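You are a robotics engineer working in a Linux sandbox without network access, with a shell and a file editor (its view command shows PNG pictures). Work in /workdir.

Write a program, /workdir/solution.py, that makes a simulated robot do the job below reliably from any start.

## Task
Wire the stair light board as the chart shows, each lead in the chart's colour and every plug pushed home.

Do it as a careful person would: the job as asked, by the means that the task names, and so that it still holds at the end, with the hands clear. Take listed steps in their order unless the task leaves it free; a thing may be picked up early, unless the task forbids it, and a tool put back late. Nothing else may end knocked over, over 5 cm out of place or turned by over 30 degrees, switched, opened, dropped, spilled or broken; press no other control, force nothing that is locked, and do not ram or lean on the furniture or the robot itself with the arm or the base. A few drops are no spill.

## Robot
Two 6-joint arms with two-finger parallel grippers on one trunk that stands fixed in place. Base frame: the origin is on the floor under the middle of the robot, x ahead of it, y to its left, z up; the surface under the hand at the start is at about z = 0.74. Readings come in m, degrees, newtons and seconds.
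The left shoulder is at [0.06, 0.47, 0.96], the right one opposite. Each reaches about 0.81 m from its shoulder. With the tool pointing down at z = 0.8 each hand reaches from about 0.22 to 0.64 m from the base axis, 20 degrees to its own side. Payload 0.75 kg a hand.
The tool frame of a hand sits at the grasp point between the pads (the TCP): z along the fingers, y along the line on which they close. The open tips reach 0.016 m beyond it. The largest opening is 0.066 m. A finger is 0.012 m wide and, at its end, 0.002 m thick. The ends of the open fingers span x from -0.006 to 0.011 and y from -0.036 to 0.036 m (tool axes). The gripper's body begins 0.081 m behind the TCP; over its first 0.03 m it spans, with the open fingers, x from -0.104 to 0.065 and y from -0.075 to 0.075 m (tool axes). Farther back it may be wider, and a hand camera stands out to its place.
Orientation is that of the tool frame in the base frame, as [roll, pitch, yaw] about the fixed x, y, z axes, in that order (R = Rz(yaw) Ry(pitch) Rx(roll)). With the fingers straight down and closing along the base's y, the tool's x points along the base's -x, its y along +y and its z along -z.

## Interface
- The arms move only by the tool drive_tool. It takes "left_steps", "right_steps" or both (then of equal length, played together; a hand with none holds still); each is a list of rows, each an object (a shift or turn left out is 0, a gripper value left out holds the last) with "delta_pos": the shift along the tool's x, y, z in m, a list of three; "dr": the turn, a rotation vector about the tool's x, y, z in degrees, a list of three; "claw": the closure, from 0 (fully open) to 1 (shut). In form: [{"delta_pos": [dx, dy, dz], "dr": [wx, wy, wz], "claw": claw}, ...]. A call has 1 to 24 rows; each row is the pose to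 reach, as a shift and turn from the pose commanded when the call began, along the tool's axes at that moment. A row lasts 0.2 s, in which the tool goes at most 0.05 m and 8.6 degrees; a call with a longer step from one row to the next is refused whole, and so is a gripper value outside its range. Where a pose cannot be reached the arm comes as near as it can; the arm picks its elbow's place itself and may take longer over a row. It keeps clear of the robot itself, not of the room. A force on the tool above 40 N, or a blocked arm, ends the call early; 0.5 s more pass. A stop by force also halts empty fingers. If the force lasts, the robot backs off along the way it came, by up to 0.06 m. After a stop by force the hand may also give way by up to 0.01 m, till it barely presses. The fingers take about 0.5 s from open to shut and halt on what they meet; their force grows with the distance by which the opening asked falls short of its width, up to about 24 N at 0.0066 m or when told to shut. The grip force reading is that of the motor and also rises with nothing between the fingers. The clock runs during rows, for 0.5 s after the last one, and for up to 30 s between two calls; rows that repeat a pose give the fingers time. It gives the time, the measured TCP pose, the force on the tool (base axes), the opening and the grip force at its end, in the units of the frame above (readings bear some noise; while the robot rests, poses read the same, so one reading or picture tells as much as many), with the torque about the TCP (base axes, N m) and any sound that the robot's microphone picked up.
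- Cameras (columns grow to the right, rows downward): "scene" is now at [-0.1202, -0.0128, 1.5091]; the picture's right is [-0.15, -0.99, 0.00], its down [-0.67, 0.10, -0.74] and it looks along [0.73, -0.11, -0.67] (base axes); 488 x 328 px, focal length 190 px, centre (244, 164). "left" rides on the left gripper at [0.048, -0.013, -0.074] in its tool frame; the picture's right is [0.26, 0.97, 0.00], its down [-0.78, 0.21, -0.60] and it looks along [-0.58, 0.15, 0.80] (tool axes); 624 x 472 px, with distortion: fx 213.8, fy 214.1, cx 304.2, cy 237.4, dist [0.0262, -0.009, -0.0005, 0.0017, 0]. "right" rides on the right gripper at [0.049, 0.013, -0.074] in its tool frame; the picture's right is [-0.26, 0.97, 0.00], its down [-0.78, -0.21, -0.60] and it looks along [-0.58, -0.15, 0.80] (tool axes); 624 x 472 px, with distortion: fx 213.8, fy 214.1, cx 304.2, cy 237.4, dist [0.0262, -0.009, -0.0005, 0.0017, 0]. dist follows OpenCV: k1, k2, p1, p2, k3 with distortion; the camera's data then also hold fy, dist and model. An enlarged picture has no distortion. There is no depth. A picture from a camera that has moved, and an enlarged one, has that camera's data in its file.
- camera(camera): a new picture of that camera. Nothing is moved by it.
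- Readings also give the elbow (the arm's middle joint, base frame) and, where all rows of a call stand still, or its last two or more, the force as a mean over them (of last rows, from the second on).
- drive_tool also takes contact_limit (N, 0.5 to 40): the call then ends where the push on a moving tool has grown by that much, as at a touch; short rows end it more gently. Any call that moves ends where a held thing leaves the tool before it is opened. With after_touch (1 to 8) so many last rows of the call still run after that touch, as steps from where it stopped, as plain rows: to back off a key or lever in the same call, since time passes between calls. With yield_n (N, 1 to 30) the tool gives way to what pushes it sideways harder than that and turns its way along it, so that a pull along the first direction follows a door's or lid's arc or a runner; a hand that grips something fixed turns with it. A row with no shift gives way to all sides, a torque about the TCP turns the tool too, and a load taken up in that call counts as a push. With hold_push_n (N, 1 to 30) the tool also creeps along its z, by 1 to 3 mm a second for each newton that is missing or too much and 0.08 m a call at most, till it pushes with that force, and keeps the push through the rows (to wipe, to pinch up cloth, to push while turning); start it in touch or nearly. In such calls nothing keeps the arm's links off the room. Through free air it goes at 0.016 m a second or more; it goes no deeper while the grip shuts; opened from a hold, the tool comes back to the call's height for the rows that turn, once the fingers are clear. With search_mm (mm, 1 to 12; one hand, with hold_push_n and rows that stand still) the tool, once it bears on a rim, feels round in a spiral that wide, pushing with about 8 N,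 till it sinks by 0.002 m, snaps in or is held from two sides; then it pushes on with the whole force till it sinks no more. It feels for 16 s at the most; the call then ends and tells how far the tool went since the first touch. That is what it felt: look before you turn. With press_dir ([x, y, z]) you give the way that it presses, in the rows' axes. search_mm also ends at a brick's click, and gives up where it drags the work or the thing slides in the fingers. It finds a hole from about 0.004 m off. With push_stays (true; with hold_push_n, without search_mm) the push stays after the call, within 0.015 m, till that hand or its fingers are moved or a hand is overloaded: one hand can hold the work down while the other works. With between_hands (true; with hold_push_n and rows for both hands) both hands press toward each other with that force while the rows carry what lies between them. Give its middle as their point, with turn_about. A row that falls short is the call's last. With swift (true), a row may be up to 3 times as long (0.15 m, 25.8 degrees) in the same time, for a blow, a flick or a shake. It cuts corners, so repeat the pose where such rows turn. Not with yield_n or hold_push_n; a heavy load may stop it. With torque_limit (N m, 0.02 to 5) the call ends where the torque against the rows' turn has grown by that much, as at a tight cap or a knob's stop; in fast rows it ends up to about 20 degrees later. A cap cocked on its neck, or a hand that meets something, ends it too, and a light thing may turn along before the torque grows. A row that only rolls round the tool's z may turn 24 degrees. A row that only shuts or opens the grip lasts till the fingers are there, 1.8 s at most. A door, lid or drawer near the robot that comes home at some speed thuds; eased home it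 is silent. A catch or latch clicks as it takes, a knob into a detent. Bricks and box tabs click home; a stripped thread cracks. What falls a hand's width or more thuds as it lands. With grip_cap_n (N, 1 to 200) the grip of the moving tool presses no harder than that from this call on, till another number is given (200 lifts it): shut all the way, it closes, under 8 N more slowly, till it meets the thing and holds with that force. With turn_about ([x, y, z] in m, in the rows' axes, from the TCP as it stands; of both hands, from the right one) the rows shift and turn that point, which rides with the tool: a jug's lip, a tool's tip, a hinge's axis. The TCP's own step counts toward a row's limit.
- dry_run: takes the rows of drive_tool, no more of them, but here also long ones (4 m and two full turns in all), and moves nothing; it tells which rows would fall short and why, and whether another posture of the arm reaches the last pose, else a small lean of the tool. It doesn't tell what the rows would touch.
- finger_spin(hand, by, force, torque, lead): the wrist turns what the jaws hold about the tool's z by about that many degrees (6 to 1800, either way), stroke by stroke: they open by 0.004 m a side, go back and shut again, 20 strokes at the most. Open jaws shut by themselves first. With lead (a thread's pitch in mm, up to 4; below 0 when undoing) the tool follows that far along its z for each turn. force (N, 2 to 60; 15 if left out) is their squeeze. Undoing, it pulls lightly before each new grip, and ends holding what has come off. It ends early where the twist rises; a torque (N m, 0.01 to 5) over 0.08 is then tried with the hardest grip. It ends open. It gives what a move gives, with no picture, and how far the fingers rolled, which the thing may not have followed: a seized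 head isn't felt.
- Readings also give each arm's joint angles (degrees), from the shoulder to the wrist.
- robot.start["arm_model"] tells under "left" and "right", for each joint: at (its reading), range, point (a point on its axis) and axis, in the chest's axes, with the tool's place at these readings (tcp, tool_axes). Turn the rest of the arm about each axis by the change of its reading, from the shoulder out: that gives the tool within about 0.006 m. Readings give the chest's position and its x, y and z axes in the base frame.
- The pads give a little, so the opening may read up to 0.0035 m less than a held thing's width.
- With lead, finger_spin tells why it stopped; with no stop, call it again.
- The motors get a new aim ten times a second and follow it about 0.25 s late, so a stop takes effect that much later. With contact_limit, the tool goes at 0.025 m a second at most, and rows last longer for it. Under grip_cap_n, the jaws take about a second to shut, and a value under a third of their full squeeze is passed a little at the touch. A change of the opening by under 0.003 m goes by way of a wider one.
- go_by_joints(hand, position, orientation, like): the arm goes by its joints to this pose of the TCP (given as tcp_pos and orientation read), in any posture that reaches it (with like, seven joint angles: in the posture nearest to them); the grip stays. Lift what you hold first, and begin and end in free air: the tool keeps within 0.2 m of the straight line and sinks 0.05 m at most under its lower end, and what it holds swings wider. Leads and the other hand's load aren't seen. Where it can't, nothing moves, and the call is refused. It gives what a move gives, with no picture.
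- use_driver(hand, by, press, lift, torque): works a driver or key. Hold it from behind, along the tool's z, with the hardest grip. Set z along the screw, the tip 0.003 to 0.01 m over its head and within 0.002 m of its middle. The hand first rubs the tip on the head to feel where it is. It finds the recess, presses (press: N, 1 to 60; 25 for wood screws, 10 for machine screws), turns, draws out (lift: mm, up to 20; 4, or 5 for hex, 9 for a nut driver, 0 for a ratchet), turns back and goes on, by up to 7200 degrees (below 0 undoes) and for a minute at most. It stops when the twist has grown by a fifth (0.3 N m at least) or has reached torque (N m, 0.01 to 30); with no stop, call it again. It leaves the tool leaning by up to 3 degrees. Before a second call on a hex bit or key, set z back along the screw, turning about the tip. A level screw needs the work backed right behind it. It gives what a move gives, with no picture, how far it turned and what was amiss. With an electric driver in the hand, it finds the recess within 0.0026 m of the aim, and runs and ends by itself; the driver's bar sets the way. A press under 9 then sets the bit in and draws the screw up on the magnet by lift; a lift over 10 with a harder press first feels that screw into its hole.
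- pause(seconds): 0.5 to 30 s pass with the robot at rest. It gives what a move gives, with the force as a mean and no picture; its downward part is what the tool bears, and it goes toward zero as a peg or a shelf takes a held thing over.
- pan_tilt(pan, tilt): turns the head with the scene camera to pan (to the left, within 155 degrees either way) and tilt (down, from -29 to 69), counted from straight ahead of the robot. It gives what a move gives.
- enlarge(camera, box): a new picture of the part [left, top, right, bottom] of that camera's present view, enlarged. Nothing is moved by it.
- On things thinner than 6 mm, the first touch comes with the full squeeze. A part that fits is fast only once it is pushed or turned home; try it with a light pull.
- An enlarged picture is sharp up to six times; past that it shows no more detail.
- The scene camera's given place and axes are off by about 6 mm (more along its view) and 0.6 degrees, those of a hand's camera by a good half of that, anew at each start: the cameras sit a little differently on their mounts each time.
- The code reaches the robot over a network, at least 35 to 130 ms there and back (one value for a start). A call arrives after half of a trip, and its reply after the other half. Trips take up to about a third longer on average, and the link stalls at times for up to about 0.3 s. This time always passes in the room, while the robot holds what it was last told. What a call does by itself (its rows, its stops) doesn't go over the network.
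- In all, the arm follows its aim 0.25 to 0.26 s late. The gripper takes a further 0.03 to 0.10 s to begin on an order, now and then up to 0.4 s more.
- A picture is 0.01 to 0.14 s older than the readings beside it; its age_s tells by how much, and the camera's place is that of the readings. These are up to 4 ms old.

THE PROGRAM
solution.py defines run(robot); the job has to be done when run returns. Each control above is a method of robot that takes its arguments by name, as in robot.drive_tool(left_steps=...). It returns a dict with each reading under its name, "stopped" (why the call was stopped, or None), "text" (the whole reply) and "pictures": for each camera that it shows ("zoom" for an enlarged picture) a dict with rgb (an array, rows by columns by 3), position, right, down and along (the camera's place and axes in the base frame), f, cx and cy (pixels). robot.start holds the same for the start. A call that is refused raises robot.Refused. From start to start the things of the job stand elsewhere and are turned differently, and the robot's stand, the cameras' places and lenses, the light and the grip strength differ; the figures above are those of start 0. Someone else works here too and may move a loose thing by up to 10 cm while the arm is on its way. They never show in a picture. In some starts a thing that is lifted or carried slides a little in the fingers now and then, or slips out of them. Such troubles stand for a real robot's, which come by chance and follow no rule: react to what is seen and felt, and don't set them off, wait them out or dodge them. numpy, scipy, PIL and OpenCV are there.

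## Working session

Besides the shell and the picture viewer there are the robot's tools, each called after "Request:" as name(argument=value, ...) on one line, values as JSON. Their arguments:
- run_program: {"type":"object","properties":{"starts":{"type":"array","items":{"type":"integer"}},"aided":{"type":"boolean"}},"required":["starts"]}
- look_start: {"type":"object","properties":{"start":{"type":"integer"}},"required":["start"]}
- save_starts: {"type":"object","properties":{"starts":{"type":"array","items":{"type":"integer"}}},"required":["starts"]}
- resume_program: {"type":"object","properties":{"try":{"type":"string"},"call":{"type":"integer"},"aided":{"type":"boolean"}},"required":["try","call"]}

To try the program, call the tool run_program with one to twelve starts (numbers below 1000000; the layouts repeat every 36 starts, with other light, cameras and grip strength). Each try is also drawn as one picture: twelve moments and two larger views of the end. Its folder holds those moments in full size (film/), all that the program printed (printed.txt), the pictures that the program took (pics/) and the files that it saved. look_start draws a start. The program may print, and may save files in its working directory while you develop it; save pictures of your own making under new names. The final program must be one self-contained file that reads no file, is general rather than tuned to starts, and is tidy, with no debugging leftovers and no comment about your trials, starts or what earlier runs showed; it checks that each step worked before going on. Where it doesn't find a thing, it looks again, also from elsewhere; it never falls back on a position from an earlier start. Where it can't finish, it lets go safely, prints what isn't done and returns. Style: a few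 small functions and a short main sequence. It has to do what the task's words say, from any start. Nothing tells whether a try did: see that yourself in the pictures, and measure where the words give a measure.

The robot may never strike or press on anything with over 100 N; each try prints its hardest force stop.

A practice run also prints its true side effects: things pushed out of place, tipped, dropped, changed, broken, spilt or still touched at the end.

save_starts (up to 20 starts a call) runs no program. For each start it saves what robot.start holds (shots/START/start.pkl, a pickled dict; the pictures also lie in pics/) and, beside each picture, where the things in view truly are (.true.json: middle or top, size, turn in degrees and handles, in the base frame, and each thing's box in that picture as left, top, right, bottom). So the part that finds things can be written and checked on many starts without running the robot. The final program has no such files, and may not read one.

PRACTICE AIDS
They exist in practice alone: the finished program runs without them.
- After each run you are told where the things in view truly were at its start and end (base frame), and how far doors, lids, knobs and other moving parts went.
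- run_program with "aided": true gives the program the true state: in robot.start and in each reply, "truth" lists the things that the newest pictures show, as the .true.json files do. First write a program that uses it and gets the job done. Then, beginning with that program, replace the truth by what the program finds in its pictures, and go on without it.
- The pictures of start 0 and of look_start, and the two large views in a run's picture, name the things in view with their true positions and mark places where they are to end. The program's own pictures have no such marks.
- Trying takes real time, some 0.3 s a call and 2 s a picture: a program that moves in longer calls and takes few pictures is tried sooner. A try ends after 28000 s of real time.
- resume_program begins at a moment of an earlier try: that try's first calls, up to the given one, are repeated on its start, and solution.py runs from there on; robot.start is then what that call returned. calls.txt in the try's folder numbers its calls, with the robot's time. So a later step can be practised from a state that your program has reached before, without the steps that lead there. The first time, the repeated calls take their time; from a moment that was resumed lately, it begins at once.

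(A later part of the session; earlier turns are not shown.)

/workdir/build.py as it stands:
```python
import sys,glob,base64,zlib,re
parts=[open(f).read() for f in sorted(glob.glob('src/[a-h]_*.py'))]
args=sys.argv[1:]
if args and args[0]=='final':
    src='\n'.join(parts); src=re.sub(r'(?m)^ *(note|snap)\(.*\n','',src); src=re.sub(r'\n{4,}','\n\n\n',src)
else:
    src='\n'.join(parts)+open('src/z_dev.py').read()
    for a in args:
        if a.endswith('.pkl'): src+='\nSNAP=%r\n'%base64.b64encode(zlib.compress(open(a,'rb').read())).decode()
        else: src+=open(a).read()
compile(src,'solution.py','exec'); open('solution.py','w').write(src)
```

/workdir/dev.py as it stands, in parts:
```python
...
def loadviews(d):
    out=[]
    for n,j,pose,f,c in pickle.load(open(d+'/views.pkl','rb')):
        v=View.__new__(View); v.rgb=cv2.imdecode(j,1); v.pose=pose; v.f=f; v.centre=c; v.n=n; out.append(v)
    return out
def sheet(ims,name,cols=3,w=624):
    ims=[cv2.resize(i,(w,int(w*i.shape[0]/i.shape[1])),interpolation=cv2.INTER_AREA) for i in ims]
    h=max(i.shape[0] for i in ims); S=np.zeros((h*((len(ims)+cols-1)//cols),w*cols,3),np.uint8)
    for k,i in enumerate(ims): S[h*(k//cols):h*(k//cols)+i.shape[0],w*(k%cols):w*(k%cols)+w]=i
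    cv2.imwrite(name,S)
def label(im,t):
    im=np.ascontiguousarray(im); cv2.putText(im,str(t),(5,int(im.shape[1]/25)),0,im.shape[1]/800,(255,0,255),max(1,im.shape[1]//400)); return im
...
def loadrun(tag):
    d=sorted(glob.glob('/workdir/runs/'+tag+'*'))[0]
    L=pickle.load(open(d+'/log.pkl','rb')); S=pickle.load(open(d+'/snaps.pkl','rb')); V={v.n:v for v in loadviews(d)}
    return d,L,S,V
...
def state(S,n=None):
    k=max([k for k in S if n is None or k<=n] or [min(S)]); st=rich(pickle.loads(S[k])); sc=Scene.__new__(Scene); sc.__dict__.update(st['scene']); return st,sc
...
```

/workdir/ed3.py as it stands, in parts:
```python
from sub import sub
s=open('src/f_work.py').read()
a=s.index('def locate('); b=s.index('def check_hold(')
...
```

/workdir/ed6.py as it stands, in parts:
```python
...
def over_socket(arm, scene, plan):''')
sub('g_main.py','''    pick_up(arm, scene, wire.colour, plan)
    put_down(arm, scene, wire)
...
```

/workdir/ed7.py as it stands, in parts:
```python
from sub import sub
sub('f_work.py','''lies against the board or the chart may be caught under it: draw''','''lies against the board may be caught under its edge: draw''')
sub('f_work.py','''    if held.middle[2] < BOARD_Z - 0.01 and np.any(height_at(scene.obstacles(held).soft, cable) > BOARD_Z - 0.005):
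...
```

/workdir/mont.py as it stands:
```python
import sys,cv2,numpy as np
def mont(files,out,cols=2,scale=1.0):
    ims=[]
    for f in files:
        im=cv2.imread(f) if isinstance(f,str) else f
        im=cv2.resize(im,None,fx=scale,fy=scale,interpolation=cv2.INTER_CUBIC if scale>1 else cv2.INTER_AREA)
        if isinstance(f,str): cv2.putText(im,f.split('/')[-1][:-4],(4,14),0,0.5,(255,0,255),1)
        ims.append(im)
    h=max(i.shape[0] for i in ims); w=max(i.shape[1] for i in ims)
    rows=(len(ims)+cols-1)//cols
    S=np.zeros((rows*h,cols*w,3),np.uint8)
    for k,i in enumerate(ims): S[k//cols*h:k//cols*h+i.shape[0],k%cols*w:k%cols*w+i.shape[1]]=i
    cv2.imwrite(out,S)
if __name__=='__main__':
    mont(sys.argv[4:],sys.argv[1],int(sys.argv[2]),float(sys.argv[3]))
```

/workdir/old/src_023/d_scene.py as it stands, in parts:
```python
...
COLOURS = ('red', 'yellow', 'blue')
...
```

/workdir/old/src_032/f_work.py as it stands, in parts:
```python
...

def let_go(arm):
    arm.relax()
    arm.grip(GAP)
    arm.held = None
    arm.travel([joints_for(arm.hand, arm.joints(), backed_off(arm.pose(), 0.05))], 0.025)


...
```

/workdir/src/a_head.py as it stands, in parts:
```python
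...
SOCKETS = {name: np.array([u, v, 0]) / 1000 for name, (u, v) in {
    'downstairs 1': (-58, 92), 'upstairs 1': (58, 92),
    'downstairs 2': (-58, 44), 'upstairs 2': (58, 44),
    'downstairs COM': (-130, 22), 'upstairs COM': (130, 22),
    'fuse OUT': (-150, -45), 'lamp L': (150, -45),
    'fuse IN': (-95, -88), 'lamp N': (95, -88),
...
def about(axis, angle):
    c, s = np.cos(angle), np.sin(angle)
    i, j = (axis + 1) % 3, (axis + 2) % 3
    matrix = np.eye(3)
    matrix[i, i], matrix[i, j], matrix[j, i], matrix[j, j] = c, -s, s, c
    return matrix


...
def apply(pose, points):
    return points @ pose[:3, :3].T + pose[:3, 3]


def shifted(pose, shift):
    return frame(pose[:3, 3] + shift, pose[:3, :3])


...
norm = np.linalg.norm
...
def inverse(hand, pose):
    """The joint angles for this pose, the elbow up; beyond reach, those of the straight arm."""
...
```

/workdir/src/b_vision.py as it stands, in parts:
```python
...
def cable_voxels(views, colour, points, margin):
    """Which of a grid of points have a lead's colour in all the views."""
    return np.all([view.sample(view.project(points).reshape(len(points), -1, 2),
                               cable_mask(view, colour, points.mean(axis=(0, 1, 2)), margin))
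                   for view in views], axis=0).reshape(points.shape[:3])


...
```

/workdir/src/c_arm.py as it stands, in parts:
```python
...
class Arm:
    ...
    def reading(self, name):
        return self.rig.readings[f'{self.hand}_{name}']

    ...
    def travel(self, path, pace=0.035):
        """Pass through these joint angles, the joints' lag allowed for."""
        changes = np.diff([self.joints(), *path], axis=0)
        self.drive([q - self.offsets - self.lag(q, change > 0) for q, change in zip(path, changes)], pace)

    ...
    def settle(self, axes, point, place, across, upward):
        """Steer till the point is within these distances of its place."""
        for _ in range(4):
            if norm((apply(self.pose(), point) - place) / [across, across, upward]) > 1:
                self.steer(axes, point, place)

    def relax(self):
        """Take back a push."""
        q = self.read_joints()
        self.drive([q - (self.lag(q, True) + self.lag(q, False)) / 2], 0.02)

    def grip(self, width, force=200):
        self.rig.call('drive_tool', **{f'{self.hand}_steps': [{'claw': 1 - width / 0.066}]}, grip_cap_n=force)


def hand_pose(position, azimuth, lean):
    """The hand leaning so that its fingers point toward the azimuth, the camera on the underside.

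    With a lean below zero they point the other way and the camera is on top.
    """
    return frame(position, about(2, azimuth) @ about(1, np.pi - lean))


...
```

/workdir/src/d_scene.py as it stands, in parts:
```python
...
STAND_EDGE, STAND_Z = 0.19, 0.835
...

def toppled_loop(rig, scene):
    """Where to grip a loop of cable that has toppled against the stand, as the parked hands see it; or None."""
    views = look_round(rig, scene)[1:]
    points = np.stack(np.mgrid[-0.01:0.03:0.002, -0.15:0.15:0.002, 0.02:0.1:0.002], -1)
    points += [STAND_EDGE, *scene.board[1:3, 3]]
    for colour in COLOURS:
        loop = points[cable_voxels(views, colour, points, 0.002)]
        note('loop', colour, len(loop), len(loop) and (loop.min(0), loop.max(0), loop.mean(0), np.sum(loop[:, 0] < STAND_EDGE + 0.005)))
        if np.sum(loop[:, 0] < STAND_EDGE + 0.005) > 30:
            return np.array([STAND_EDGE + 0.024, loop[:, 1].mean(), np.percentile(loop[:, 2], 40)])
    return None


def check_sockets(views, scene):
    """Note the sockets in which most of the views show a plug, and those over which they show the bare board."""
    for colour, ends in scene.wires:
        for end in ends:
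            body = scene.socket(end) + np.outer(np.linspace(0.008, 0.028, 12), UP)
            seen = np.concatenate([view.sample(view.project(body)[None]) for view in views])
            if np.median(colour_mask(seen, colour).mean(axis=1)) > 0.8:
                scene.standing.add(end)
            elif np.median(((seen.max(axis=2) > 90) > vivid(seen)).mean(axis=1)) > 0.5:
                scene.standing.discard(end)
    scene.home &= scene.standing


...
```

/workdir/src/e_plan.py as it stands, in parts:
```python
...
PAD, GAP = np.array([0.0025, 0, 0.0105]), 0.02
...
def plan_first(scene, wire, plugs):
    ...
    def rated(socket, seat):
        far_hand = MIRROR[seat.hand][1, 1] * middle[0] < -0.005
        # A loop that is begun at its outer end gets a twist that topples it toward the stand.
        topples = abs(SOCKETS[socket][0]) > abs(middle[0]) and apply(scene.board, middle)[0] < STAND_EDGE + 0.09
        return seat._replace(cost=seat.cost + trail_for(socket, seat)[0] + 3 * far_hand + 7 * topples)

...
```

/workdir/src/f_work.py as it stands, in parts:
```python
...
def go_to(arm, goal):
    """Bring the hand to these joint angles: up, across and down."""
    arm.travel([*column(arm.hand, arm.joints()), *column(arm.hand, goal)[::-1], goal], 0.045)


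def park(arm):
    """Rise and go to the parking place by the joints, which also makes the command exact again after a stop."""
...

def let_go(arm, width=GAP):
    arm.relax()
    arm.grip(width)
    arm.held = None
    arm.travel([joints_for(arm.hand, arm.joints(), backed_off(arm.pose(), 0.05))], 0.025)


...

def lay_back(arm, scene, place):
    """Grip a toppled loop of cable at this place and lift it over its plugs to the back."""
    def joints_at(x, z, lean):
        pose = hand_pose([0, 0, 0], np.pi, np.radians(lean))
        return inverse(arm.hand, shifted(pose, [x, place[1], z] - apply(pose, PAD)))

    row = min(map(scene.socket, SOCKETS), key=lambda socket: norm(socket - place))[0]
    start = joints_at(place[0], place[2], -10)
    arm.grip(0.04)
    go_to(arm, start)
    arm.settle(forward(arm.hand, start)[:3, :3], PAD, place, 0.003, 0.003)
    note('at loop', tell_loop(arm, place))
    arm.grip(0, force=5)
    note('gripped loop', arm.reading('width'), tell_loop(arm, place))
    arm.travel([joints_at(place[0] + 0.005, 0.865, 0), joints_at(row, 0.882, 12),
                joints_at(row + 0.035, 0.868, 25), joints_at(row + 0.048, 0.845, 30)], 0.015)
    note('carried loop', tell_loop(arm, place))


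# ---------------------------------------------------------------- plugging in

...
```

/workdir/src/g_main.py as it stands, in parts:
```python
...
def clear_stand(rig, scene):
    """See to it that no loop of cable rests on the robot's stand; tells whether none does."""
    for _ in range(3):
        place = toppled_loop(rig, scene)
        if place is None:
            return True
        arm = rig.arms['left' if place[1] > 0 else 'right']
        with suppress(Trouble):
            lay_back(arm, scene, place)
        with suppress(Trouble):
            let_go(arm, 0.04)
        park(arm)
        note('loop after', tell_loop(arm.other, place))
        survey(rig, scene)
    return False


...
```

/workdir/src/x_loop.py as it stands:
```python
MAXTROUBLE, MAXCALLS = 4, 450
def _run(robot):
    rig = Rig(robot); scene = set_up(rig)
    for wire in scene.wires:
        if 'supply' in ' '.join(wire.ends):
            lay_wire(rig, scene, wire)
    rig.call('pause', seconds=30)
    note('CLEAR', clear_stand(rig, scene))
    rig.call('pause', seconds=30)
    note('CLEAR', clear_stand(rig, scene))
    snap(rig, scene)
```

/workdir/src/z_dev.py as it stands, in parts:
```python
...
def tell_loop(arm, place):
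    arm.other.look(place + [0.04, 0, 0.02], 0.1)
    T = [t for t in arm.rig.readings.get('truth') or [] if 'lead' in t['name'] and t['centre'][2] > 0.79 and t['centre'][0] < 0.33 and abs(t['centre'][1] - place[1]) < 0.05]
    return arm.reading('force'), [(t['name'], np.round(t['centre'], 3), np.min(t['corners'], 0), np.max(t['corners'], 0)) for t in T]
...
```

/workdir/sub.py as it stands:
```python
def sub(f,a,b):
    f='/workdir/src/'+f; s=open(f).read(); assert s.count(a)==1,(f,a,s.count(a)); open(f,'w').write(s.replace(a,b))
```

View /workdir/v/a.png

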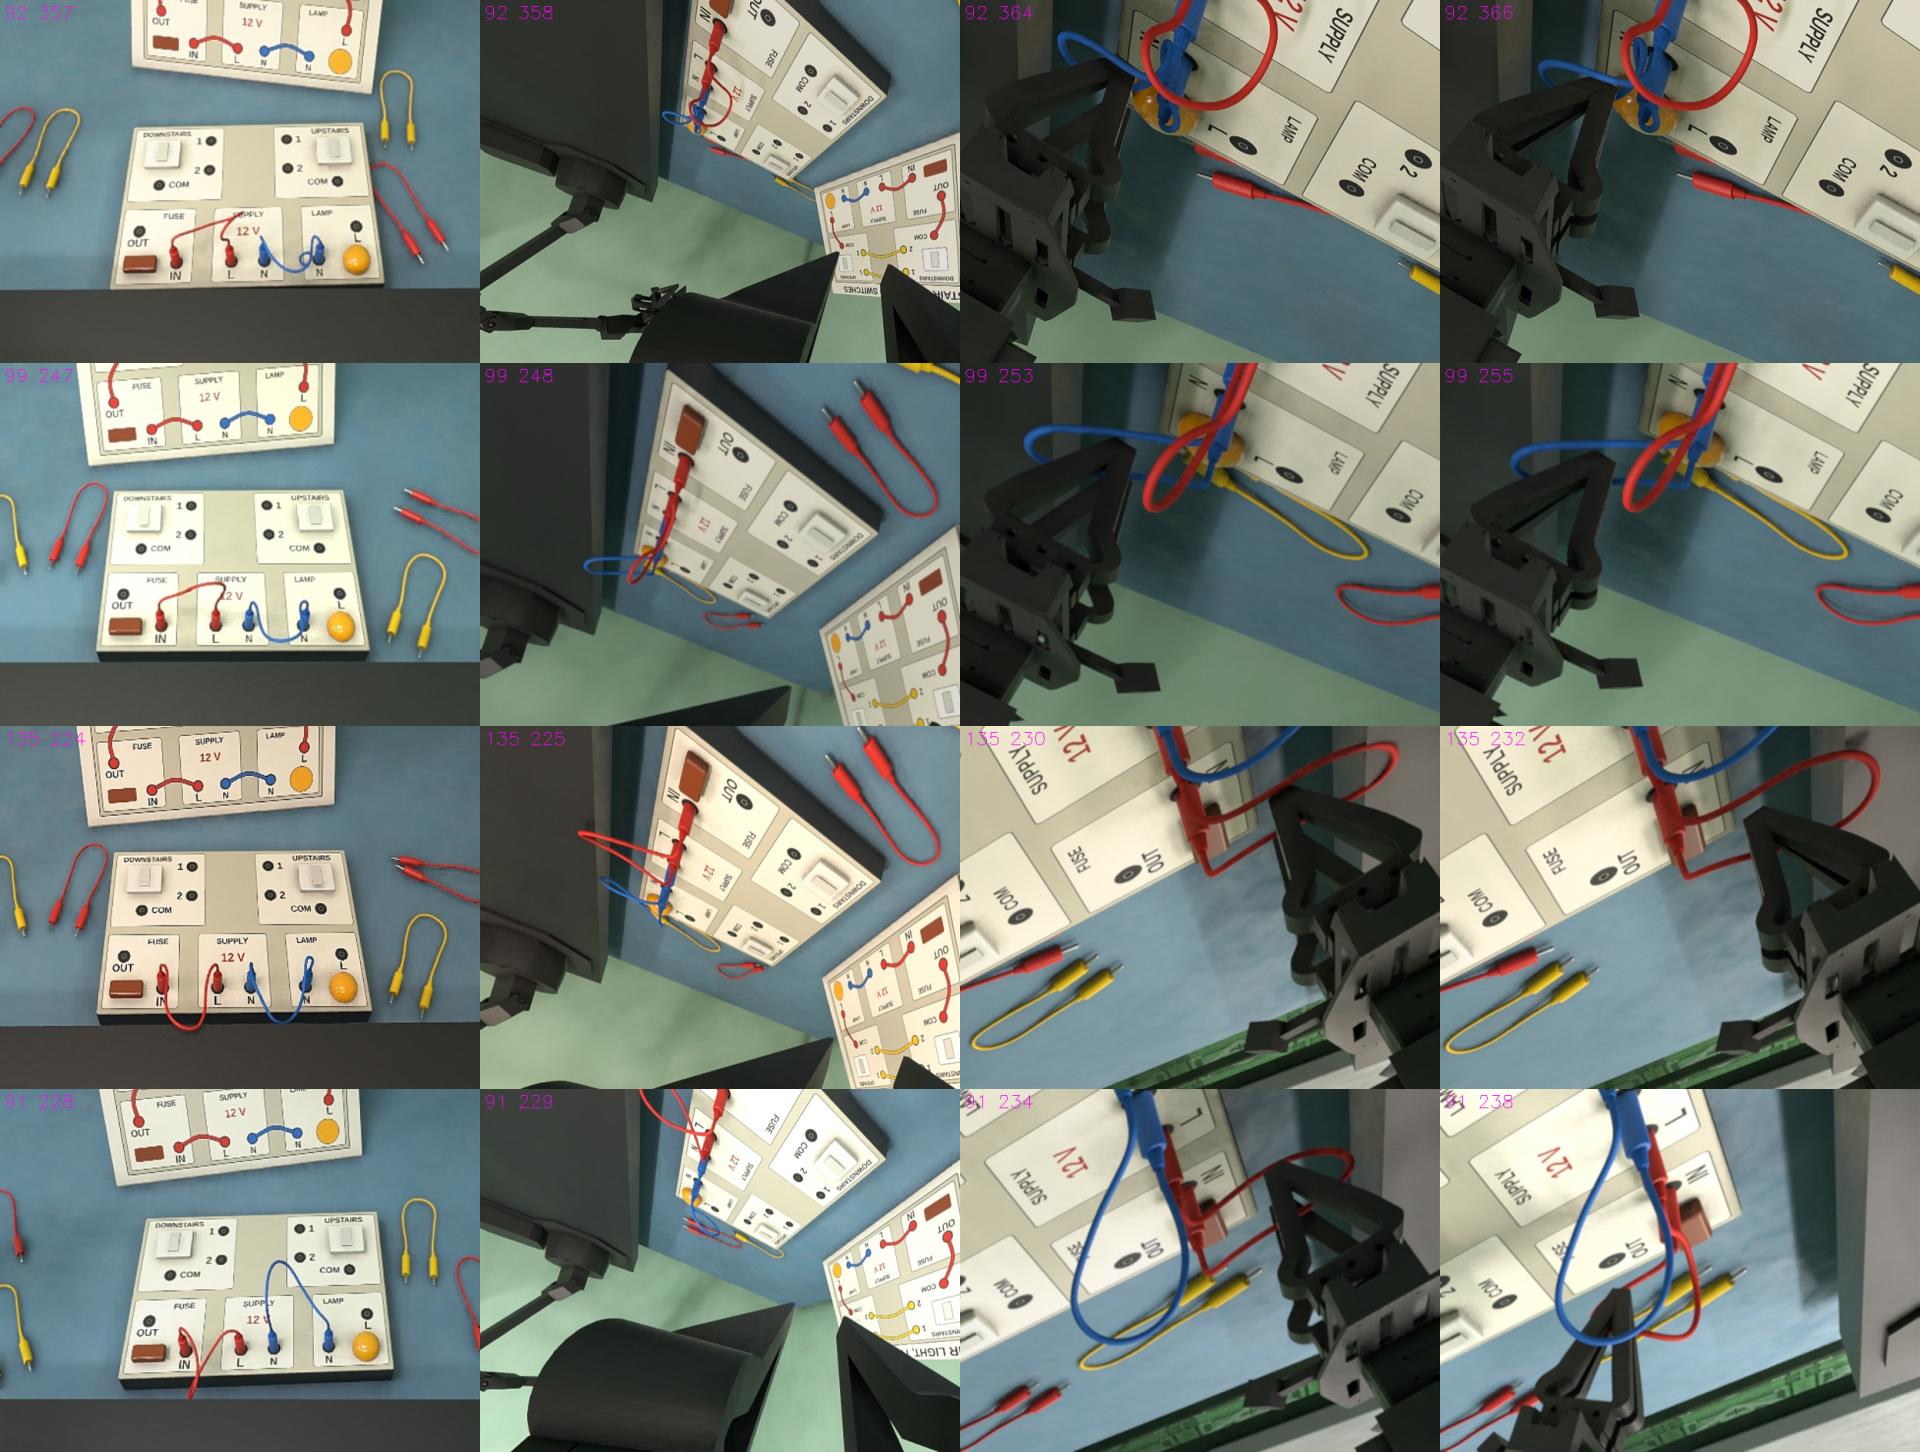

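```bash
cd /workdir && python3 - <<'E'
from sub import sub
import re
s=open('src/d_scene.py').read()
a=s.index('def toppled_loop'); b=s.index('def check_sockets')
s=s[:a]+'''def toppled_strand(rig, scene):
    """A place before the stand on a loop of cable that has toppled against it; or None."""
    views = look_round(rig, scene)
    points = np.stack(np.mgrid[-0.01:0.027:0.002, -0.15:0.15:0.002, 0.02:0.1:0.002], -1)
    points += [STAND_EDGE, *scene.board[1:3, 3]]
    for colour in COLOURS:
        at_stand = cable_voxels(views[1:], colour, points[:8], 0.002)
        strands = points[-2:][cable_voxels(views, colour, points[-2:], 0.0025)]
        note('loop', colour, at_stand.sum(), len(strands), len(strands) and (strands.min(0), strands.max(0)))
        if at_stand.sum() > 30 and len(strands):
            return strands[strands[:, 2].argmax()]
    return None


'''+s[b:]
open('src/d_scene.py','w').write(s)
s=open('src/f_work.py').read()
a=s.index('def lay_back'); b=s.index('# ---------------------------------------------------------------- plugging in')
s=s[:a]+'''def lay_back(arm, scene, strand):
    """Grip a toppled loop of cable lightly at this place and swing it over its plugs to the back."""
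    socket = min(map(scene.socket, SOCKETS), key=lambda socket: norm(socket - strand))
    hinge = np.array([socket[0], strand[1], socket[2] + 0.04])
    slant = np.arctan2(hinge[0] - strand[0], strand[2] - hinge[2])
    poses = []
    for swing, lean in zip(np.linspace(0, slant + 1.2, 6), np.radians(np.linspace(-10, 30, 6))):
        pose = hand_pose(hinge + about(1, swing) @ (strand - hinge), np.pi, lean)
        poses.append(shifted(pose, -pose[:3, :3] @ (PAD * [1, 1, 0.2])))
    arm.grip(0.03)
    go_to(arm, inverse(arm.hand, poses[0]))
    arm.settle(poses[0][:3, :3], PAD, apply(poses[0], PAD), 0.003, 0.003)
    note('at loop', strand, tell_loop(arm, strand))
    arm.grip(0, force=4)
    note('gripped loop', arm.reading('width'), tell_loop(arm, strand))
    arm.travel([inverse(arm.hand, pose) for pose in poses[1:]], 0.015)
    note('carried loop', tell_loop(arm, strand))


'''+s[b:]
open('src/f_work.py','w').write(s)
sub('g_main.py','''        place = toppled_loop(rig, scene)
        if place is None:
            return True
        arm = rig.arms['left' if place[1] > 0 else 'right']
        with suppress(Trouble):
            lay_back(arm, scene, place)
        with suppress(Trouble):
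            let_go(arm, 0.04)
        park(arm)
        note('loop after', tell_loop(arm.other, place))
''','''        strand = toppled_strand(rig, scene)
        if strand is None:
            return True
        arm = rig.arms['left' if strand[1] > 0 else 'right']
        with suppress(Trouble):
            lay_back(arm, scene, strand)
        with suppress(Trouble):
            let_go(arm)
        park(arm)
        note('loop after', tell_loop(arm.other, strand))
''')
sub('f_work.py','''def let_go(arm, width=GAP):
    arm.relax()
    arm.grip(width)
''','''def let_go(arm):
    arm.relax()
    arm.grip(GAP)
''')
E
cat > t67.py <<'E'
exec(open('dev.py').read())
note=lambda *a: print('  ',*a) if a[2]>30 else None
for tag,n in (('036_start92',359),('036_start99',227),('036_start99',249),('036_start135',226),('036_start91',230),('036_start127',229),('034_start63',600),('036_start88',274)):
    d,L,S,V=loadrun(tag); st,sc=state(S)
    look_round=lambda rig,scene:[V[n-2],V[n-1],V[n]]
    print(tag,n,toppled_strand(None,sc))
E
python3 t67.py; grep -n -B12 -A3 TROUBLE runs/036_start92/notes.txt | cut -c1-170 | head -70
```

```text
   loop blue 398 114 (array([ 0.214 , -0.0497,  0.8115]), array([0.216 , 0.0183, 0.8435]))
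036_start92 359 [0.214  0.0103 0.8435]
   loop red 131 88 (array([ 0.214 , -0.0258,  0.8466]), array([0.216 , 0.0382, 0.8746]))
036_start99 227 [ 0.214  -0.0258  0.8746]
   loop blue 384 75 (array([ 0.214 , -0.1218,  0.8526]), array([ 0.216 , -0.0578,  0.8626]))
036_start99 249 [ 0.214  -0.0678  0.8626]
   loop red 658 71 (array([ 0.214 , -0.0036,  0.8345]), array([0.216 , 0.0564, 0.8485]))
036_start135 226 [0.214  0.0464 0.8485]
   loop red 311 75 (array([0.214 , 0.1498, 0.7966]), array([0.216 , 0.1678, 0.8386]))
036_start91 230 [0.214  0.1558 0.8386]
   loop red 178 98 (array([0.214 , 0.1303, 0.8007]), array([0.216 , 0.1543, 0.8327]))
036_start127 229 [0.214  0.1483 0.8327]
   loop red 762 86 (array([0.214 , 0.016 , 0.8045]), array([0.216 , 0.056 , 0.8445]))
034_start63 600 [0.214  0.022  0.8445]
036_start88 274 None
97-[221] held [-0.4 -1.   7.3] th 38 piv [-4.3 -0.3] [0.8] TRUE d[ -8. -44.  11.] z0.789 tilt 0/3
98-[221] stood [ 0.6 -1.5 -1.1] 3.0
99-[222] push 1 [ 1.2  0.3 23.6] 1.0 [-1.5, -4.8, 11.4] TRUE d[ -5. -42.  11.] z0.789 tilt 0/1
100-[223] push 4 [ 1.4  0.6 23.6] 1.0 [-3.8, -8.9, 11.7] TRUE d[ -5. -42.  11.] z0.789 tilt 0/1
101-[225] held [-0.1 -0.8  6.2] th 40 piv [-5.   0.7] [0.73] TRUE d[ -6. -44.  12.] z0.789 tilt 0/3
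102-[225] pushed False 0.3
103-[226] pull 2 [ 0.2 -0.1  0.3] [-1.0, 0.2, -5.8]
104-[227] pull 5 [1.  0.8 4.3] [2.6, 5.0, -6.5]
105-[228] pull 8 [0.6 0.6 9. ] [0.6, 2.7, -5.8]
106-[229] pull 11 [ 1.8  1.7 18.7] [3.5, 5.6, -6.7]
107-[232] held [-0.1 -0.8  5.8] th 40 piv [-5.2  1.1] [0.83] TRUE d[-10. -43.  24.] z0.789 tilt 0/5
108-[232] socket [ 0.5  0.1 -0.2] tip [-2.2 -1.5 11.7]
109:[232] TROUBLE the blue plug has slipped in the fingers
110-[233] pull 2 [ 0.5 -0.2  2.4] [0.8, 2.5, -5.6]
111-[234] pull 5 [1.2 0.4 7.9] [2.8, 6.3, -5.8]
112-[235] pull 8 [ 0.9  0.9 15.5] [1.0, 1.3, -7.2]
113-[235] PUT DOWN 11.6 right [ 0.328 -0.058  0.781] th70 g0 (0.6)
114-[246] board 0.91 0.0 
115-[249] snap 9 loose 3 standing 3 home t 431.3
116-[249] LANDED (array([ 89.6, -13.7,   6. ]), np.float64(74.7), np.float64(47.0))
117-[249] PLAN 12.0 right [ 0.308 -0.051  0.781] th80 g8 (3.1) -> supply N b30 sw45 (3.8)
118-[252] locate [-4.5  0.5  8.1] [ 0.76 -0.48 -0.44] 0.88 TRUE d[  66. -110.   -0.] z0.789 tilt 0/64
119-[254] locate [ 0.2 -0.3  0.8] [ 0.76 -0.45 -0.46] 0.97 TRUE d[  66. -110.    0.] z0.789 tilt 0/62
120-[256] locate [-0.2  0.1 -0.2] [ 0.76 -0.46 -0.46] 0.92 TRUE d[  66. -110.    0.] z0.789 tilt 0/63
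121-[261] at grasp [ 0.4  0.4 -0.2]
122-[262] gripped 0.0107 [ 5.9  0.  14. ] th 50 piv [ 4.8 -0.5]
123-[267] wide [ 6.4 -1.  13.7] th 50 piv [ 5. -0.] 0.37 -> [ 6.9 -1.  12.6] th 66 piv [ 4.8 -0.1] 0.39
124-[267] held [ 6.4 -1.  13.7] th 50 piv [ 5. -0.] [0.37] TRUE d[-10. -33.  24.] z0.789 tilt 0/20
125:[267] TROUBLE the blue plug was not made out over its socket
126-[268] pull 2 [1.2 1.  2.8] [1.1, 2.9, -5.4]
127-[269] pull 5 [0.8 1.1 6.9] [-0.6, 0.1, -8.2]
128-[270] pull 8 [ 1.4  2.7 15.3] [0.0, 0.3, -6.0]
--
216-[484] carried loop ([-9.4, -12.2, 0.8], [('blue lead', array([ 0.225, -0.025,  0.821]), array([ 0.204, -0.054,  0.821]), array([0.246, 0.016, 0.838]))])
217-[490] loop after ([-0.5, -0.1, -0.8], [('blue lead', array([ 0.225, -0.025,  0.821]), array([ 0.204, -0.054,  0.821]), array([0.246, 0.016, 0.838]))])
218-[493] board 0.92 0.0 
219-[496] CLEAR False
220-[496] CRASH Traceback (most recent call last):
221-  File "solution.py", line 1903, in run
222-    try: _run(robot)
223-         ~~~~^^^^^^^
224-  File "solution.py", line 1916, in _run
225-    snap(rig, scene)
226-    ~~~~^^^^^^^^^^^^
227-  File "solution.py", line 1884, in snap
228:    if sum('TROUBLE' in n for n in NOTES) >= MAXTROUBLE or len(LOG) > MAXCALLS: raise SystemError('dev limit')
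229-                                                                                ^^^^^^^^^^^^^^^^^^^^^^^^^^^^^^
230-SystemError: dev limit
231-
```

```bash
cd /workdir && sed -i 's/4, 450/4, 600/' src/x_loop.py && python3 build.py src/x_loop.py && sed -i 's/+ 7 \* topples/- 9 * topples/' solution.py
```

```text
(no output)
```

Request:
run_program(starts=[99,135,171,91,128,124], aided=true)

```text
start 99: the program ran to its end; ended at 520 s after 259 calls; force stops 0; side effects: none; picture: runs/037_start99/film.png
truly, at the start (base frame, m): red lead middle [0.448, 0.195, 0.743]; red plug middle [0.373, 0.233, 0.746], turned -102.0 degrees; red plug middle [0.365, 0.192, 0.746], turned -102.0 degrees; red lead middle [0.495, -0.387, 0.743]; red plug middle [0.442, -0.322, 0.746], turned -127.0 degrees; red plug middle [0.417, -0.356, 0.746], turned -127.0 degrees; yellow lead middle [0.43, 0.333, 0.743]; yellow plug middle [0.347, 0.321, 0.746], turned -67.0 degrees; yellow plug middle [0.364, 0.282, 0.746], turned -67.0 degrees; yellow lead middle [0.328, -0.313, 0.743]; yellow plug middle [0.265, -0.257, 0.746], turned -117.0 degrees; yellow plug middle [0.246, -0.295, 0.746], turned -117.0 degrees; red lead middle [0.506, 0.365, 0.743]; red plug middle [0.44, 0.417, 0.746], turned -114.0 degrees; red plug middle [0.424, 0.379, 0.746], turned -113.0 degrees; blue lead middle [0.45, -0.401, 0.744]
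truly, at the end (base frame, m): red lead middle [0.448, 0.195, 0.743]; red plug middle [0.373, 0.233, 0.746], turned -102.0 degrees; red plug middle [0.365, 0.192, 0.746], turned -102.0 degrees; red lead middle [0.468, -0.389, 0.76]; red plug middle [0.437, -0.318, 0.746], turned 20.0 degrees; red plug middle [0.421, -0.326, 0.749], turned 83.0 degrees; yellow lead middle [0.43, 0.333, 0.743]; yellow plug middle [0.347, 0.32, 0.746], turned -67.0 degrees; yellow plug middle [0.364, 0.282, 0.746], turned -67.0 degrees; yellow lead middle [0.328, -0.313, 0.743]; yellow plug middle [0.265, -0.257, 0.746], turned -117.0 degrees; yellow plug middle [0.246, -0.295, 0.746], turned -117.0 degrees; red lead middle [0.239, 0.042, 0.834]; red plug middle [0.25, -0.009, 0.789], turned -32.0 degrees; red plug middle [0.25, 0.064, 0.789], turned 169.0 degrees; blue lead middle [0.223, -0.088, 0.857]
0 troubles 259 calls 1364 s

start 135: the program ran to its end; ended at 483 s after 277 calls; force stops 0; side effects: none; picture: runs/037_start135/film.png
truly, at the start (base frame, m): red lead middle [0.448, 0.195, 0.743]; red plug middle [0.373, 0.233, 0.746], turned -102.0 degrees; red plug middle [0.365, 0.192, 0.746], turned -102.0 degrees; red lead middle [0.495, -0.387, 0.743]; red plug middle [0.442, -0.322, 0.746], turned -127.0 degrees; red plug middle [0.417, -0.356, 0.746], turned -127.0 degrees; yellow lead middle [0.43, 0.333, 0.743]; yellow plug middle [0.347, 0.321, 0.746], turned -67.0 degrees; yellow plug middle [0.364, 0.282, 0.746], turned -67.0 degrees; yellow lead middle [0.328, -0.313, 0.743]; yellow plug middle [0.265, -0.257, 0.746], turned -117.0 degrees; yellow plug middle [0.246, -0.295, 0.746], turned -117.0 degrees; red lead middle [0.506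, 0.365, 0.743]; red plug middle [0.44, 0.417, 0.746], turned -114.0 degrees; red plug middle [0.424, 0.379, 0.746], turned -113.0 degrees; blue lead middle [0.45, -0.401, 0.744]
truly, at the end (base frame, m): red lead middle [0.448, 0.195, 0.743]; red plug middle [0.373, 0.233, 0.746], turned -102.0 degrees; red plug middle [0.365, 0.192, 0.746], turned -102.0 degrees; red lead middle [0.434, -0.4, 0.75]; red plug middle [0.444, -0.321, 0.747], turned -20.0 degrees; red plug middle [0.418, -0.328, 0.747], turned 31.0 degrees; yellow lead middle [0.43, 0.333, 0.743]; yellow plug middle [0.347, 0.32, 0.746], turned -66.0 degrees; yellow plug middle [0.364, 0.282, 0.746], turned -67.0 degrees; yellow lead middle [0.328, -0.313, 0.743]; yellow plug middle [0.265, -0.257, 0.746], turned -117.0 degrees; yellow plug middle [0.246, -0.295, 0.746], turned -117.0 degrees; red lead middle [0.244, 0.041, 0.842]; red plug middle [0.25, -0.009, 0.789], turned -43.0 degrees; red plug middle [0.25, 0.064, 0.789], turned 179.0 degrees; blue lead middle [0.25, -0.08, 0.842]
0 troubles 277 calls 1091 s

start 171: the program ran to its end; ended at 491 s after 281 calls; force stops 0; side effects: none; picture: runs/037_start171/film.png
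truly, at the start (base frame, m): red lead middle [0.448, 0.195, 0.743]; red plug middle [0.373, 0.233, 0.746], turned -102.0 degrees; red plug middle [0.365, 0.192, 0.746], turned -102.0 degrees; red lead middle [0.495, -0.387, 0.743]; red plug middle [0.442, -0.322, 0.746], turned -127.0 degrees; red plug middle [0.417, -0.356, 0.746], turned -127.0 degrees; yellow lead middle [0.43, 0.333, 0.743]; yellow plug middle [0.347, 0.321, 0.746], turned -67.0 degrees; yellow plug middle [0.364, 0.282, 0.746], turned -67.0 degrees; yellow lead middle [0.328, -0.313, 0.743]; yellow plug middle [0.265, -0.257, 0.746], turned -117.0 degrees; yellow plug middle [0.246, -0.295, 0.746], turned -117.0 degrees; red lead middle [0.506, 0.365, 0.743]; red plug middle [0.44, 0.417, 0.746], turned -114.0 degrees; red plug middle [0.424, 0.379, 0.746], turned -113.0 degrees; blue lead middle [0.45, -0.401, 0.744]
truly, at the end (base frame, m): red lead middle [0.448, 0.195, 0.743]; red plug middle [0.373, 0.233, 0.746], turned -102.0 degrees; red plug middle [0.365, 0.192, 0.746], turned -102.0 degrees; red lead middle [0.419, -0.406, 0.746]; red plug middle [0.442, -0.323, 0.746], turned -32.0 degrees; red plug middle [0.491, -0.357, 0.746], turned -38.0 degrees; yellow lead middle [0.43, 0.333, 0.743]; yellow plug middle [0.347, 0.321, 0.746], turned -67.0 degrees; yellow plug middle [0.364, 0.282, 0.746], turned -67.0 degrees; yellow lead middle [0.328, -0.313, 0.743]; yellow plug middle [0.265, -0.257, 0.746], turned -117.0 degrees; yellow plug middle [0.246, -0.295, 0.746], turned -117.0 degrees; red lead middle [0.24, 0.038, 0.842]; red plug middle [0.25, -0.009, 0.789], turned -19.0 degrees; red plug middle [0.25, 0.064, 0.789], turned -180.0 degrees; blue lead middle [0.226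, -0.077, 0.806]
0 troubles 281 calls 1112 s

start 91: the program ran to its end; ended at 587 s after 282 calls; force stops 0; side effects: none; picture: runs/037_start91/film.png
truly, at the start (base frame, m): red lead middle [0.335, 0.311, 0.743]; red plug middle [0.26, 0.349, 0.746], turned -102.0 degrees; red plug middle [0.251, 0.308, 0.746], turned -102.0 degrees; red lead middle [0.376, -0.23, 0.743]; red plug middle [0.292, -0.219, 0.746], turned -83.0 degrees; red plug middle [0.298, -0.26, 0.746], turned -83.0 degrees; yellow lead middle [0.334, 0.47, 0.743]; yellow plug middle [0.254, 0.447, 0.746], turned -59.0 degrees; yellow plug middle [0.275, 0.411, 0.746], turned -60.0 degrees; yellow lead middle [0.485, -0.153, 0.743]; yellow plug middle [0.407, -0.124, 0.746], turned -95.0 degrees; yellow plug middle [0.403, -0.166, 0.746], turned -95.0 degrees; red lead middle [0.501, 0.53, 0.743]; red plug middle [0.419, 0.512, 0.746], turned -63.0 degrees; red plug middle [0.438, 0.475, 0.746], turned -63.0 degrees; blue lead middle [0.544, -0.396, 0.743]
truly, at the end (base frame, m): red lead middle [0.25, 0.148, 0.806]; red plug middle [0.263, 0.185, 0.789], turned -168.0 degrees; red plug middle [0.266, 0.112, 0.789], turned -108.0 degrees; red lead middle [0.376, -0.23, 0.743]; red plug middle [0.292, -0.219, 0.746], turned -83.0 degrees; red plug middle [0.298, -0.26, 0.746], turned -83.0 degrees; yellow lead middle [0.334, 0.47, 0.743]; yellow plug middle [0.254, 0.447, 0.746], turned -59.0 degrees; yellow plug middle [0.275, 0.411, 0.746], turned -59.0 degrees; yellow lead middle [0.485, -0.153, 0.743]; yellow plug middle [0.407, -0.124, 0.746], turned -95.0 degrees; yellow plug middle [0.403, -0.166, 0.746], turned -95.0 degrees; red lead middle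 [0.501, 0.53, 0.743]; red plug middle [0.419, 0.512, 0.746], turned -63.0 degrees; red plug middle [0.438, 0.475, 0.746], turned -63.0 degrees; blue lead middle [0.282, 0.046, 0.856]
0 troubles 282 calls 1302 s

start 128: the program ran to its end; ended at 580 s after 282 calls; force stops 0; side effects: none; picture: runs/037_start128/film.png
truly, at the start (base frame, m): red lead middle [0.374, 0.296, 0.743]; red plug middle [0.291, 0.3, 0.746], turned -78.0 degrees; red plug middle [0.299, 0.259, 0.746], turned -78.0 degrees; red lead middle [0.356, -0.18, 0.743]; red plug middle [0.273, -0.195, 0.746], turned -65.0 degrees; red plug middle [0.291, -0.233, 0.746], turned -65.0 degrees; yellow lead middle [0.457, 0.351, 0.743]; yellow plug middle [0.379, 0.38, 0.746], turned -96.0 degrees; yellow plug middle [0.374, 0.338, 0.746], turned -96.0 degrees; yellow lead middle [0.532, -0.208, 0.743]; yellow plug middle [0.454, -0.178, 0.746], turned -96.0 degrees; red lead middle [0.458, 0.43, 0.743]; red plug middle [0.39, 0.478, 0.746], turned -110.0 degrees; red plug middle [0.375, 0.438, 0.746], turned -110.0 degrees; blue lead middle [0.422, -0.383, 0.743]; blue plug middle [0.34, -0.37, 0.746], turned -85.0 degrees
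truly, at the end (base frame, m): red lead middle [0.256, 0.08, 0.855]; red plug middle [0.237, 0.131, 0.789], turned 141.0 degrees; red plug middle [0.239, 0.058, 0.789], turned 176.0 degrees; red lead middle [0.356, -0.18, 0.743]; red plug middle [0.273, -0.195, 0.746], turned -65.0 degrees; red plug middle [0.291, -0.233, 0.746], turned -65.0 degrees; yellow lead middle [0.457, 0.351, 0.743]; yellow plug middle [0.379, 0.38, 0.746], turned -96.0 degrees; yellow plug middle [0.374, 0.338, 0.746], turned -96.0 degrees; yellow lead middle [0.532, -0.208, 0.743]; yellow plug middle [0.454, -0.178, 0.746], turned -96.0 degrees; yellow plug middle [0.449, -0.22, 0.746], turned -96.0 degrees; red lead middle [0.458, 0.43, 0.743]; red plug middle [0.39, 0.478, 0.746], turned -110.0 degrees; red plug middle [0.375, 0.438, 0.746], turned -110.0 degrees; blue lead middle [0.237, -0.016, 0.829]
0 troubles 282 calls 1293 s

start 124: the program ran to its end; ended at 577 s after 309 calls; force stops 0; side effects: none; picture: runs/037_start124/film.png
truly, at the start (base frame, m): red lead middle [0.416, 0.196, 0.743]; red plug middle [0.332, 0.198, 0.746], turned -78.0 degrees; red plug middle [0.341, 0.158, 0.746], turned -77.0 degrees; red lead middle [0.336, -0.34, 0.743]; red plug middle [0.254, -0.354, 0.746], turned -66.0 degrees; red plug middle [0.271, -0.393, 0.746], turned -66.0 degrees; yellow lead middle [0.486, 0.243, 0.743]; yellow plug middle [0.407, 0.271, 0.746], turned -96.0 degrees; yellow plug middle [0.403, 0.231, 0.746], turned -94.0 degrees; yellow lead middle [0.408, -0.327, 0.743]; yellow plug middle [0.33, -0.295, 0.746], turned -98.0 degrees; yellow plug middle [0.326, -0.338, 0.746], turned -97.0 degrees; red lead middle [0.455, 0.343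, 0.743]; red plug middle [0.374, 0.365, 0.746], turned -91.0 degrees; red plug middle [0.374, 0.323, 0.746], turned -91.0 degrees; blue lead middle [0.401, -0.497, 0.743]
truly, at the end (base frame, m): red lead middle [0.416, 0.196, 0.743]; red plug middle [0.332, 0.198, 0.746], turned -78.0 degrees; red plug middle [0.341, 0.158, 0.746], turned -77.0 degrees; red lead middle [0.336, -0.34, 0.743]; yellow lead middle [0.486, 0.243, 0.743]; yellow plug middle [0.407, 0.271, 0.746], turned -96.0 degrees; yellow plug middle [0.403, 0.231, 0.746], turned -94.0 degrees; yellow lead middle [0.408, -0.327, 0.743]; red lead middle [0.25, -0.02, 0.856]; red plug middle [0.229, 0.03, 0.789], turned 170.0 degrees; red plug middle [0.233, -0.043, 0.789], turned 158.0 degrees; blue lead middle [0.235, -0.124, 0.82]; blue plug middle [0.236, -0.087, 0.789], turned -98.0 degrees; blue plug middle [0.24, -0.16, 0.789], turned 11.0 degrees
blue lead: the blue plug has slipped in the fingers
1 troubles 309 calls 1243 s
```

```bash
cd /workdir; for s in 99 135 171 91 128 124; do echo == $s; grep -E "loop|CLEAR|TROUBLE|STOPPED|LAY AGAIN" runs/037_start$s/notes.txt | grep -v "loop [a-z]* 0 " | sed 's/array//g; s/np.int64//g' | cut -c1-190; done; python3 - <<'E'
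exec(open('/workdir/dev.py').read())
ims=[]
for s in (99,135,171,91,128,124):
    V=loadviews('/workdir/runs/037_start%d'%s)
    ims+=[label(cv2.resize(v.rgb[:,:,::-1],(624,472)),'%d %d'%(s,v.n)) for v in V[-3:-1]]
sheet(ims,'/workdir/v/a.png',4,480)
E
```

```text
== 99
[232] loop red 549 62 (([ 0.214 , -0.0017,  0.8263]), ([0.216 , 0.0543, 0.8463]))
[236] at loop [0.214  0.0503 0.8463] ([0.0, -2.1, 3.3], [('red lead', ([0.213, 0.029, 0.834]), ([ 0.17 , -0.009,  0.818]), ([0.25 , 0.064, 0.846]))])
[238] gripped loop 0.0034 ([1.1, 1.4, 2.4], [('red lead', ([0.213, 0.03 , 0.834]), ([ 0.173, -0.009,  0.822]), ([0.25 , 0.064, 0.845]))])
[240] carried loop ([-9.8, 10.7, 1.5], [('red lead', ([0.25 , 0.043, 0.835]), ([ 0.216, -0.009,  0.818]), ([0.291, 0.066, 0.856]))])
[246] loop after ([0.1, -0.6, 0.4], [('red lead', ([0.239, 0.042, 0.834]), ([ 0.205, -0.009,  0.818]), ([0.277, 0.069, 0.843]))])
[255] CLEAR True
[259] CLEAR True
== 135
[227] loop red 671 72 (([ 0.214 , -0.0017,  0.8325]), ([0.216 , 0.0563, 0.8465]))
[231] at loop [0.214  0.0503 0.8465] ([0.6, -1.7, 2.8], [('red lead', ([0.214, 0.029, 0.835]), ([ 0.171, -0.009,  0.817]), ([0.25 , 0.064, 0.846]))])
[233] gripped loop 0.0019 ([0.4, -1.2, 2.1], [('red lead', ([0.214, 0.03 , 0.835]), ([ 0.172, -0.009,  0.817]), ([0.25 , 0.064, 0.846]))])
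[235] carried loop ([-9.4, 10.6, 2.5], [('red lead', ([0.254, 0.041, 0.84 ]), ([ 0.225, -0.009,  0.817]), ([0.292, 0.065, 0.866]))])
[241] loop after ([1.2, -0.4, -0.6], [('red lead', ([0.244, 0.041, 0.842]), ([ 0.21 , -0.009,  0.817]), ([0.28 , 0.07 , 0.862]))])
[250] loop blue 397 66 (([ 0.214 , -0.1297,  0.8305]), ([ 0.216 , -0.0597,  0.8645]))
[254] at loop [ 0.214  -0.0677  0.8645] ([0.5, 1.8, 3.3], [('blue lead', ([ 0.223, -0.092,  0.842]), ([ 0.188, -0.131,  0.83 ]), ([ 0.257, -0.052,  0.86 ]))])
[256] gripped loop 0.0032 ([-0.1, 1.1, 2.1], [('blue lead', ([ 0.223, -0.091,  0.84 ]), ([ 0.184, -0.131,  0.813]), ([ 0.256, -0.053,  0.855]))])
[258] carried loop ([-11.1, -8.8, 1.4], [('blue lead', ([ 0.261, -0.08 ,  0.835]), ([ 0.234, -0.132,  0.813]), ([ 0.301, -0.053,  0.84 ]))])
[264] loop after ([1.9, 1.0, 0.4], [('blue lead', ([ 0.25 , -0.08 ,  0.842]), ([ 0.224, -0.132,  0.832]), ([ 0.285, -0.056,  0.861]))])
[273] CLEAR True
[277] CLEAR True
== 171
[254] loop red 608 68 (([ 0.214 , -0.0113,  0.8321]), ([0.216 , 0.0527, 0.8461]))
[258] at loop [0.214  0.0467 0.8461] ([0.3, -1.8, 3.4], [('red lead', ([0.213, 0.026, 0.835]), ([ 0.172, -0.009,  0.817]), ([0.25 , 0.064, 0.844]))])
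[260] gripped loop 0.0013 ([0.2, -2.2, 3.2], [('red lead', ([0.213, 0.026, 0.835]), ([ 0.173, -0.009,  0.817]), ([0.25 , 0.064, 0.844]))])
[262] carried loop ([-10.1, 10.5, 2.5], [('red lead', ([0.253, 0.038, 0.841]), ([ 0.221, -0.009,  0.813]), ([0.292, 0.064, 0.86 ]))])
[268] loop after ([0.8, 0.1, 0.5], [('red lead', ([0.24 , 0.038, 0.842]), ([ 0.205, -0.009,  0.817]), ([0.277, 0.065, 0.86 ]))])
[277] loop blue 1 48 (([ 0.214 , -0.1073,  0.8081]), ([ 0.216 , -0.0973,  0.8201]))
[277] CLEAR True
[281] CLEAR True
== 91
[57] DRAW CLEAR
[183] LAY AGAIN -5.5 right [ 0.265 -0.004  0.792] th30 g90 (0.4) -> lamp N b30 sw15 (-5.9) L[24.  3.]
[278] CLEAR True
[282] CLEAR True
== 128
[256] loop blue 365 66 (([ 0.214 , -0.0404,  0.8186]), ([0.216 , 0.0196, 0.8446]))
[259] at loop [0.214  0.0116 0.8446] ([-0.3, -0.8, 2.7], [('blue lead', ([ 0.225, -0.02 ,  0.828]), ([ 0.2  , -0.06 ,  0.813]), ([0.241, 0.015, 0.84 ]))])
[261] gripped loop 0.0011 ([-1.6, 1.8, 2.6], [('blue lead', ([ 0.222, -0.016,  0.828]), ([ 0.195, -0.06 ,  0.813]), ([0.241, 0.015, 0.837]))])
[263] carried loop ([-9.7, 10.5, 4.7], [('blue lead', ([ 0.241, -0.018,  0.827]), ([ 0.216, -0.06 ,  0.812]), ([0.267, 0.013, 0.836]))])
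[269] loop after ([1.7, -1.2, 0.3], [('blue lead', ([ 0.237, -0.016,  0.829]), ([ 0.211, -0.06 ,  0.813]), ([0.26 , 0.013, 0.844]))])
[278] CLEAR True
[282] CLEAR True
== 124
[210] TROUBLE the blue plug has slipped in the fingers
[305] CLEAR True
[309] CLEAR True
```

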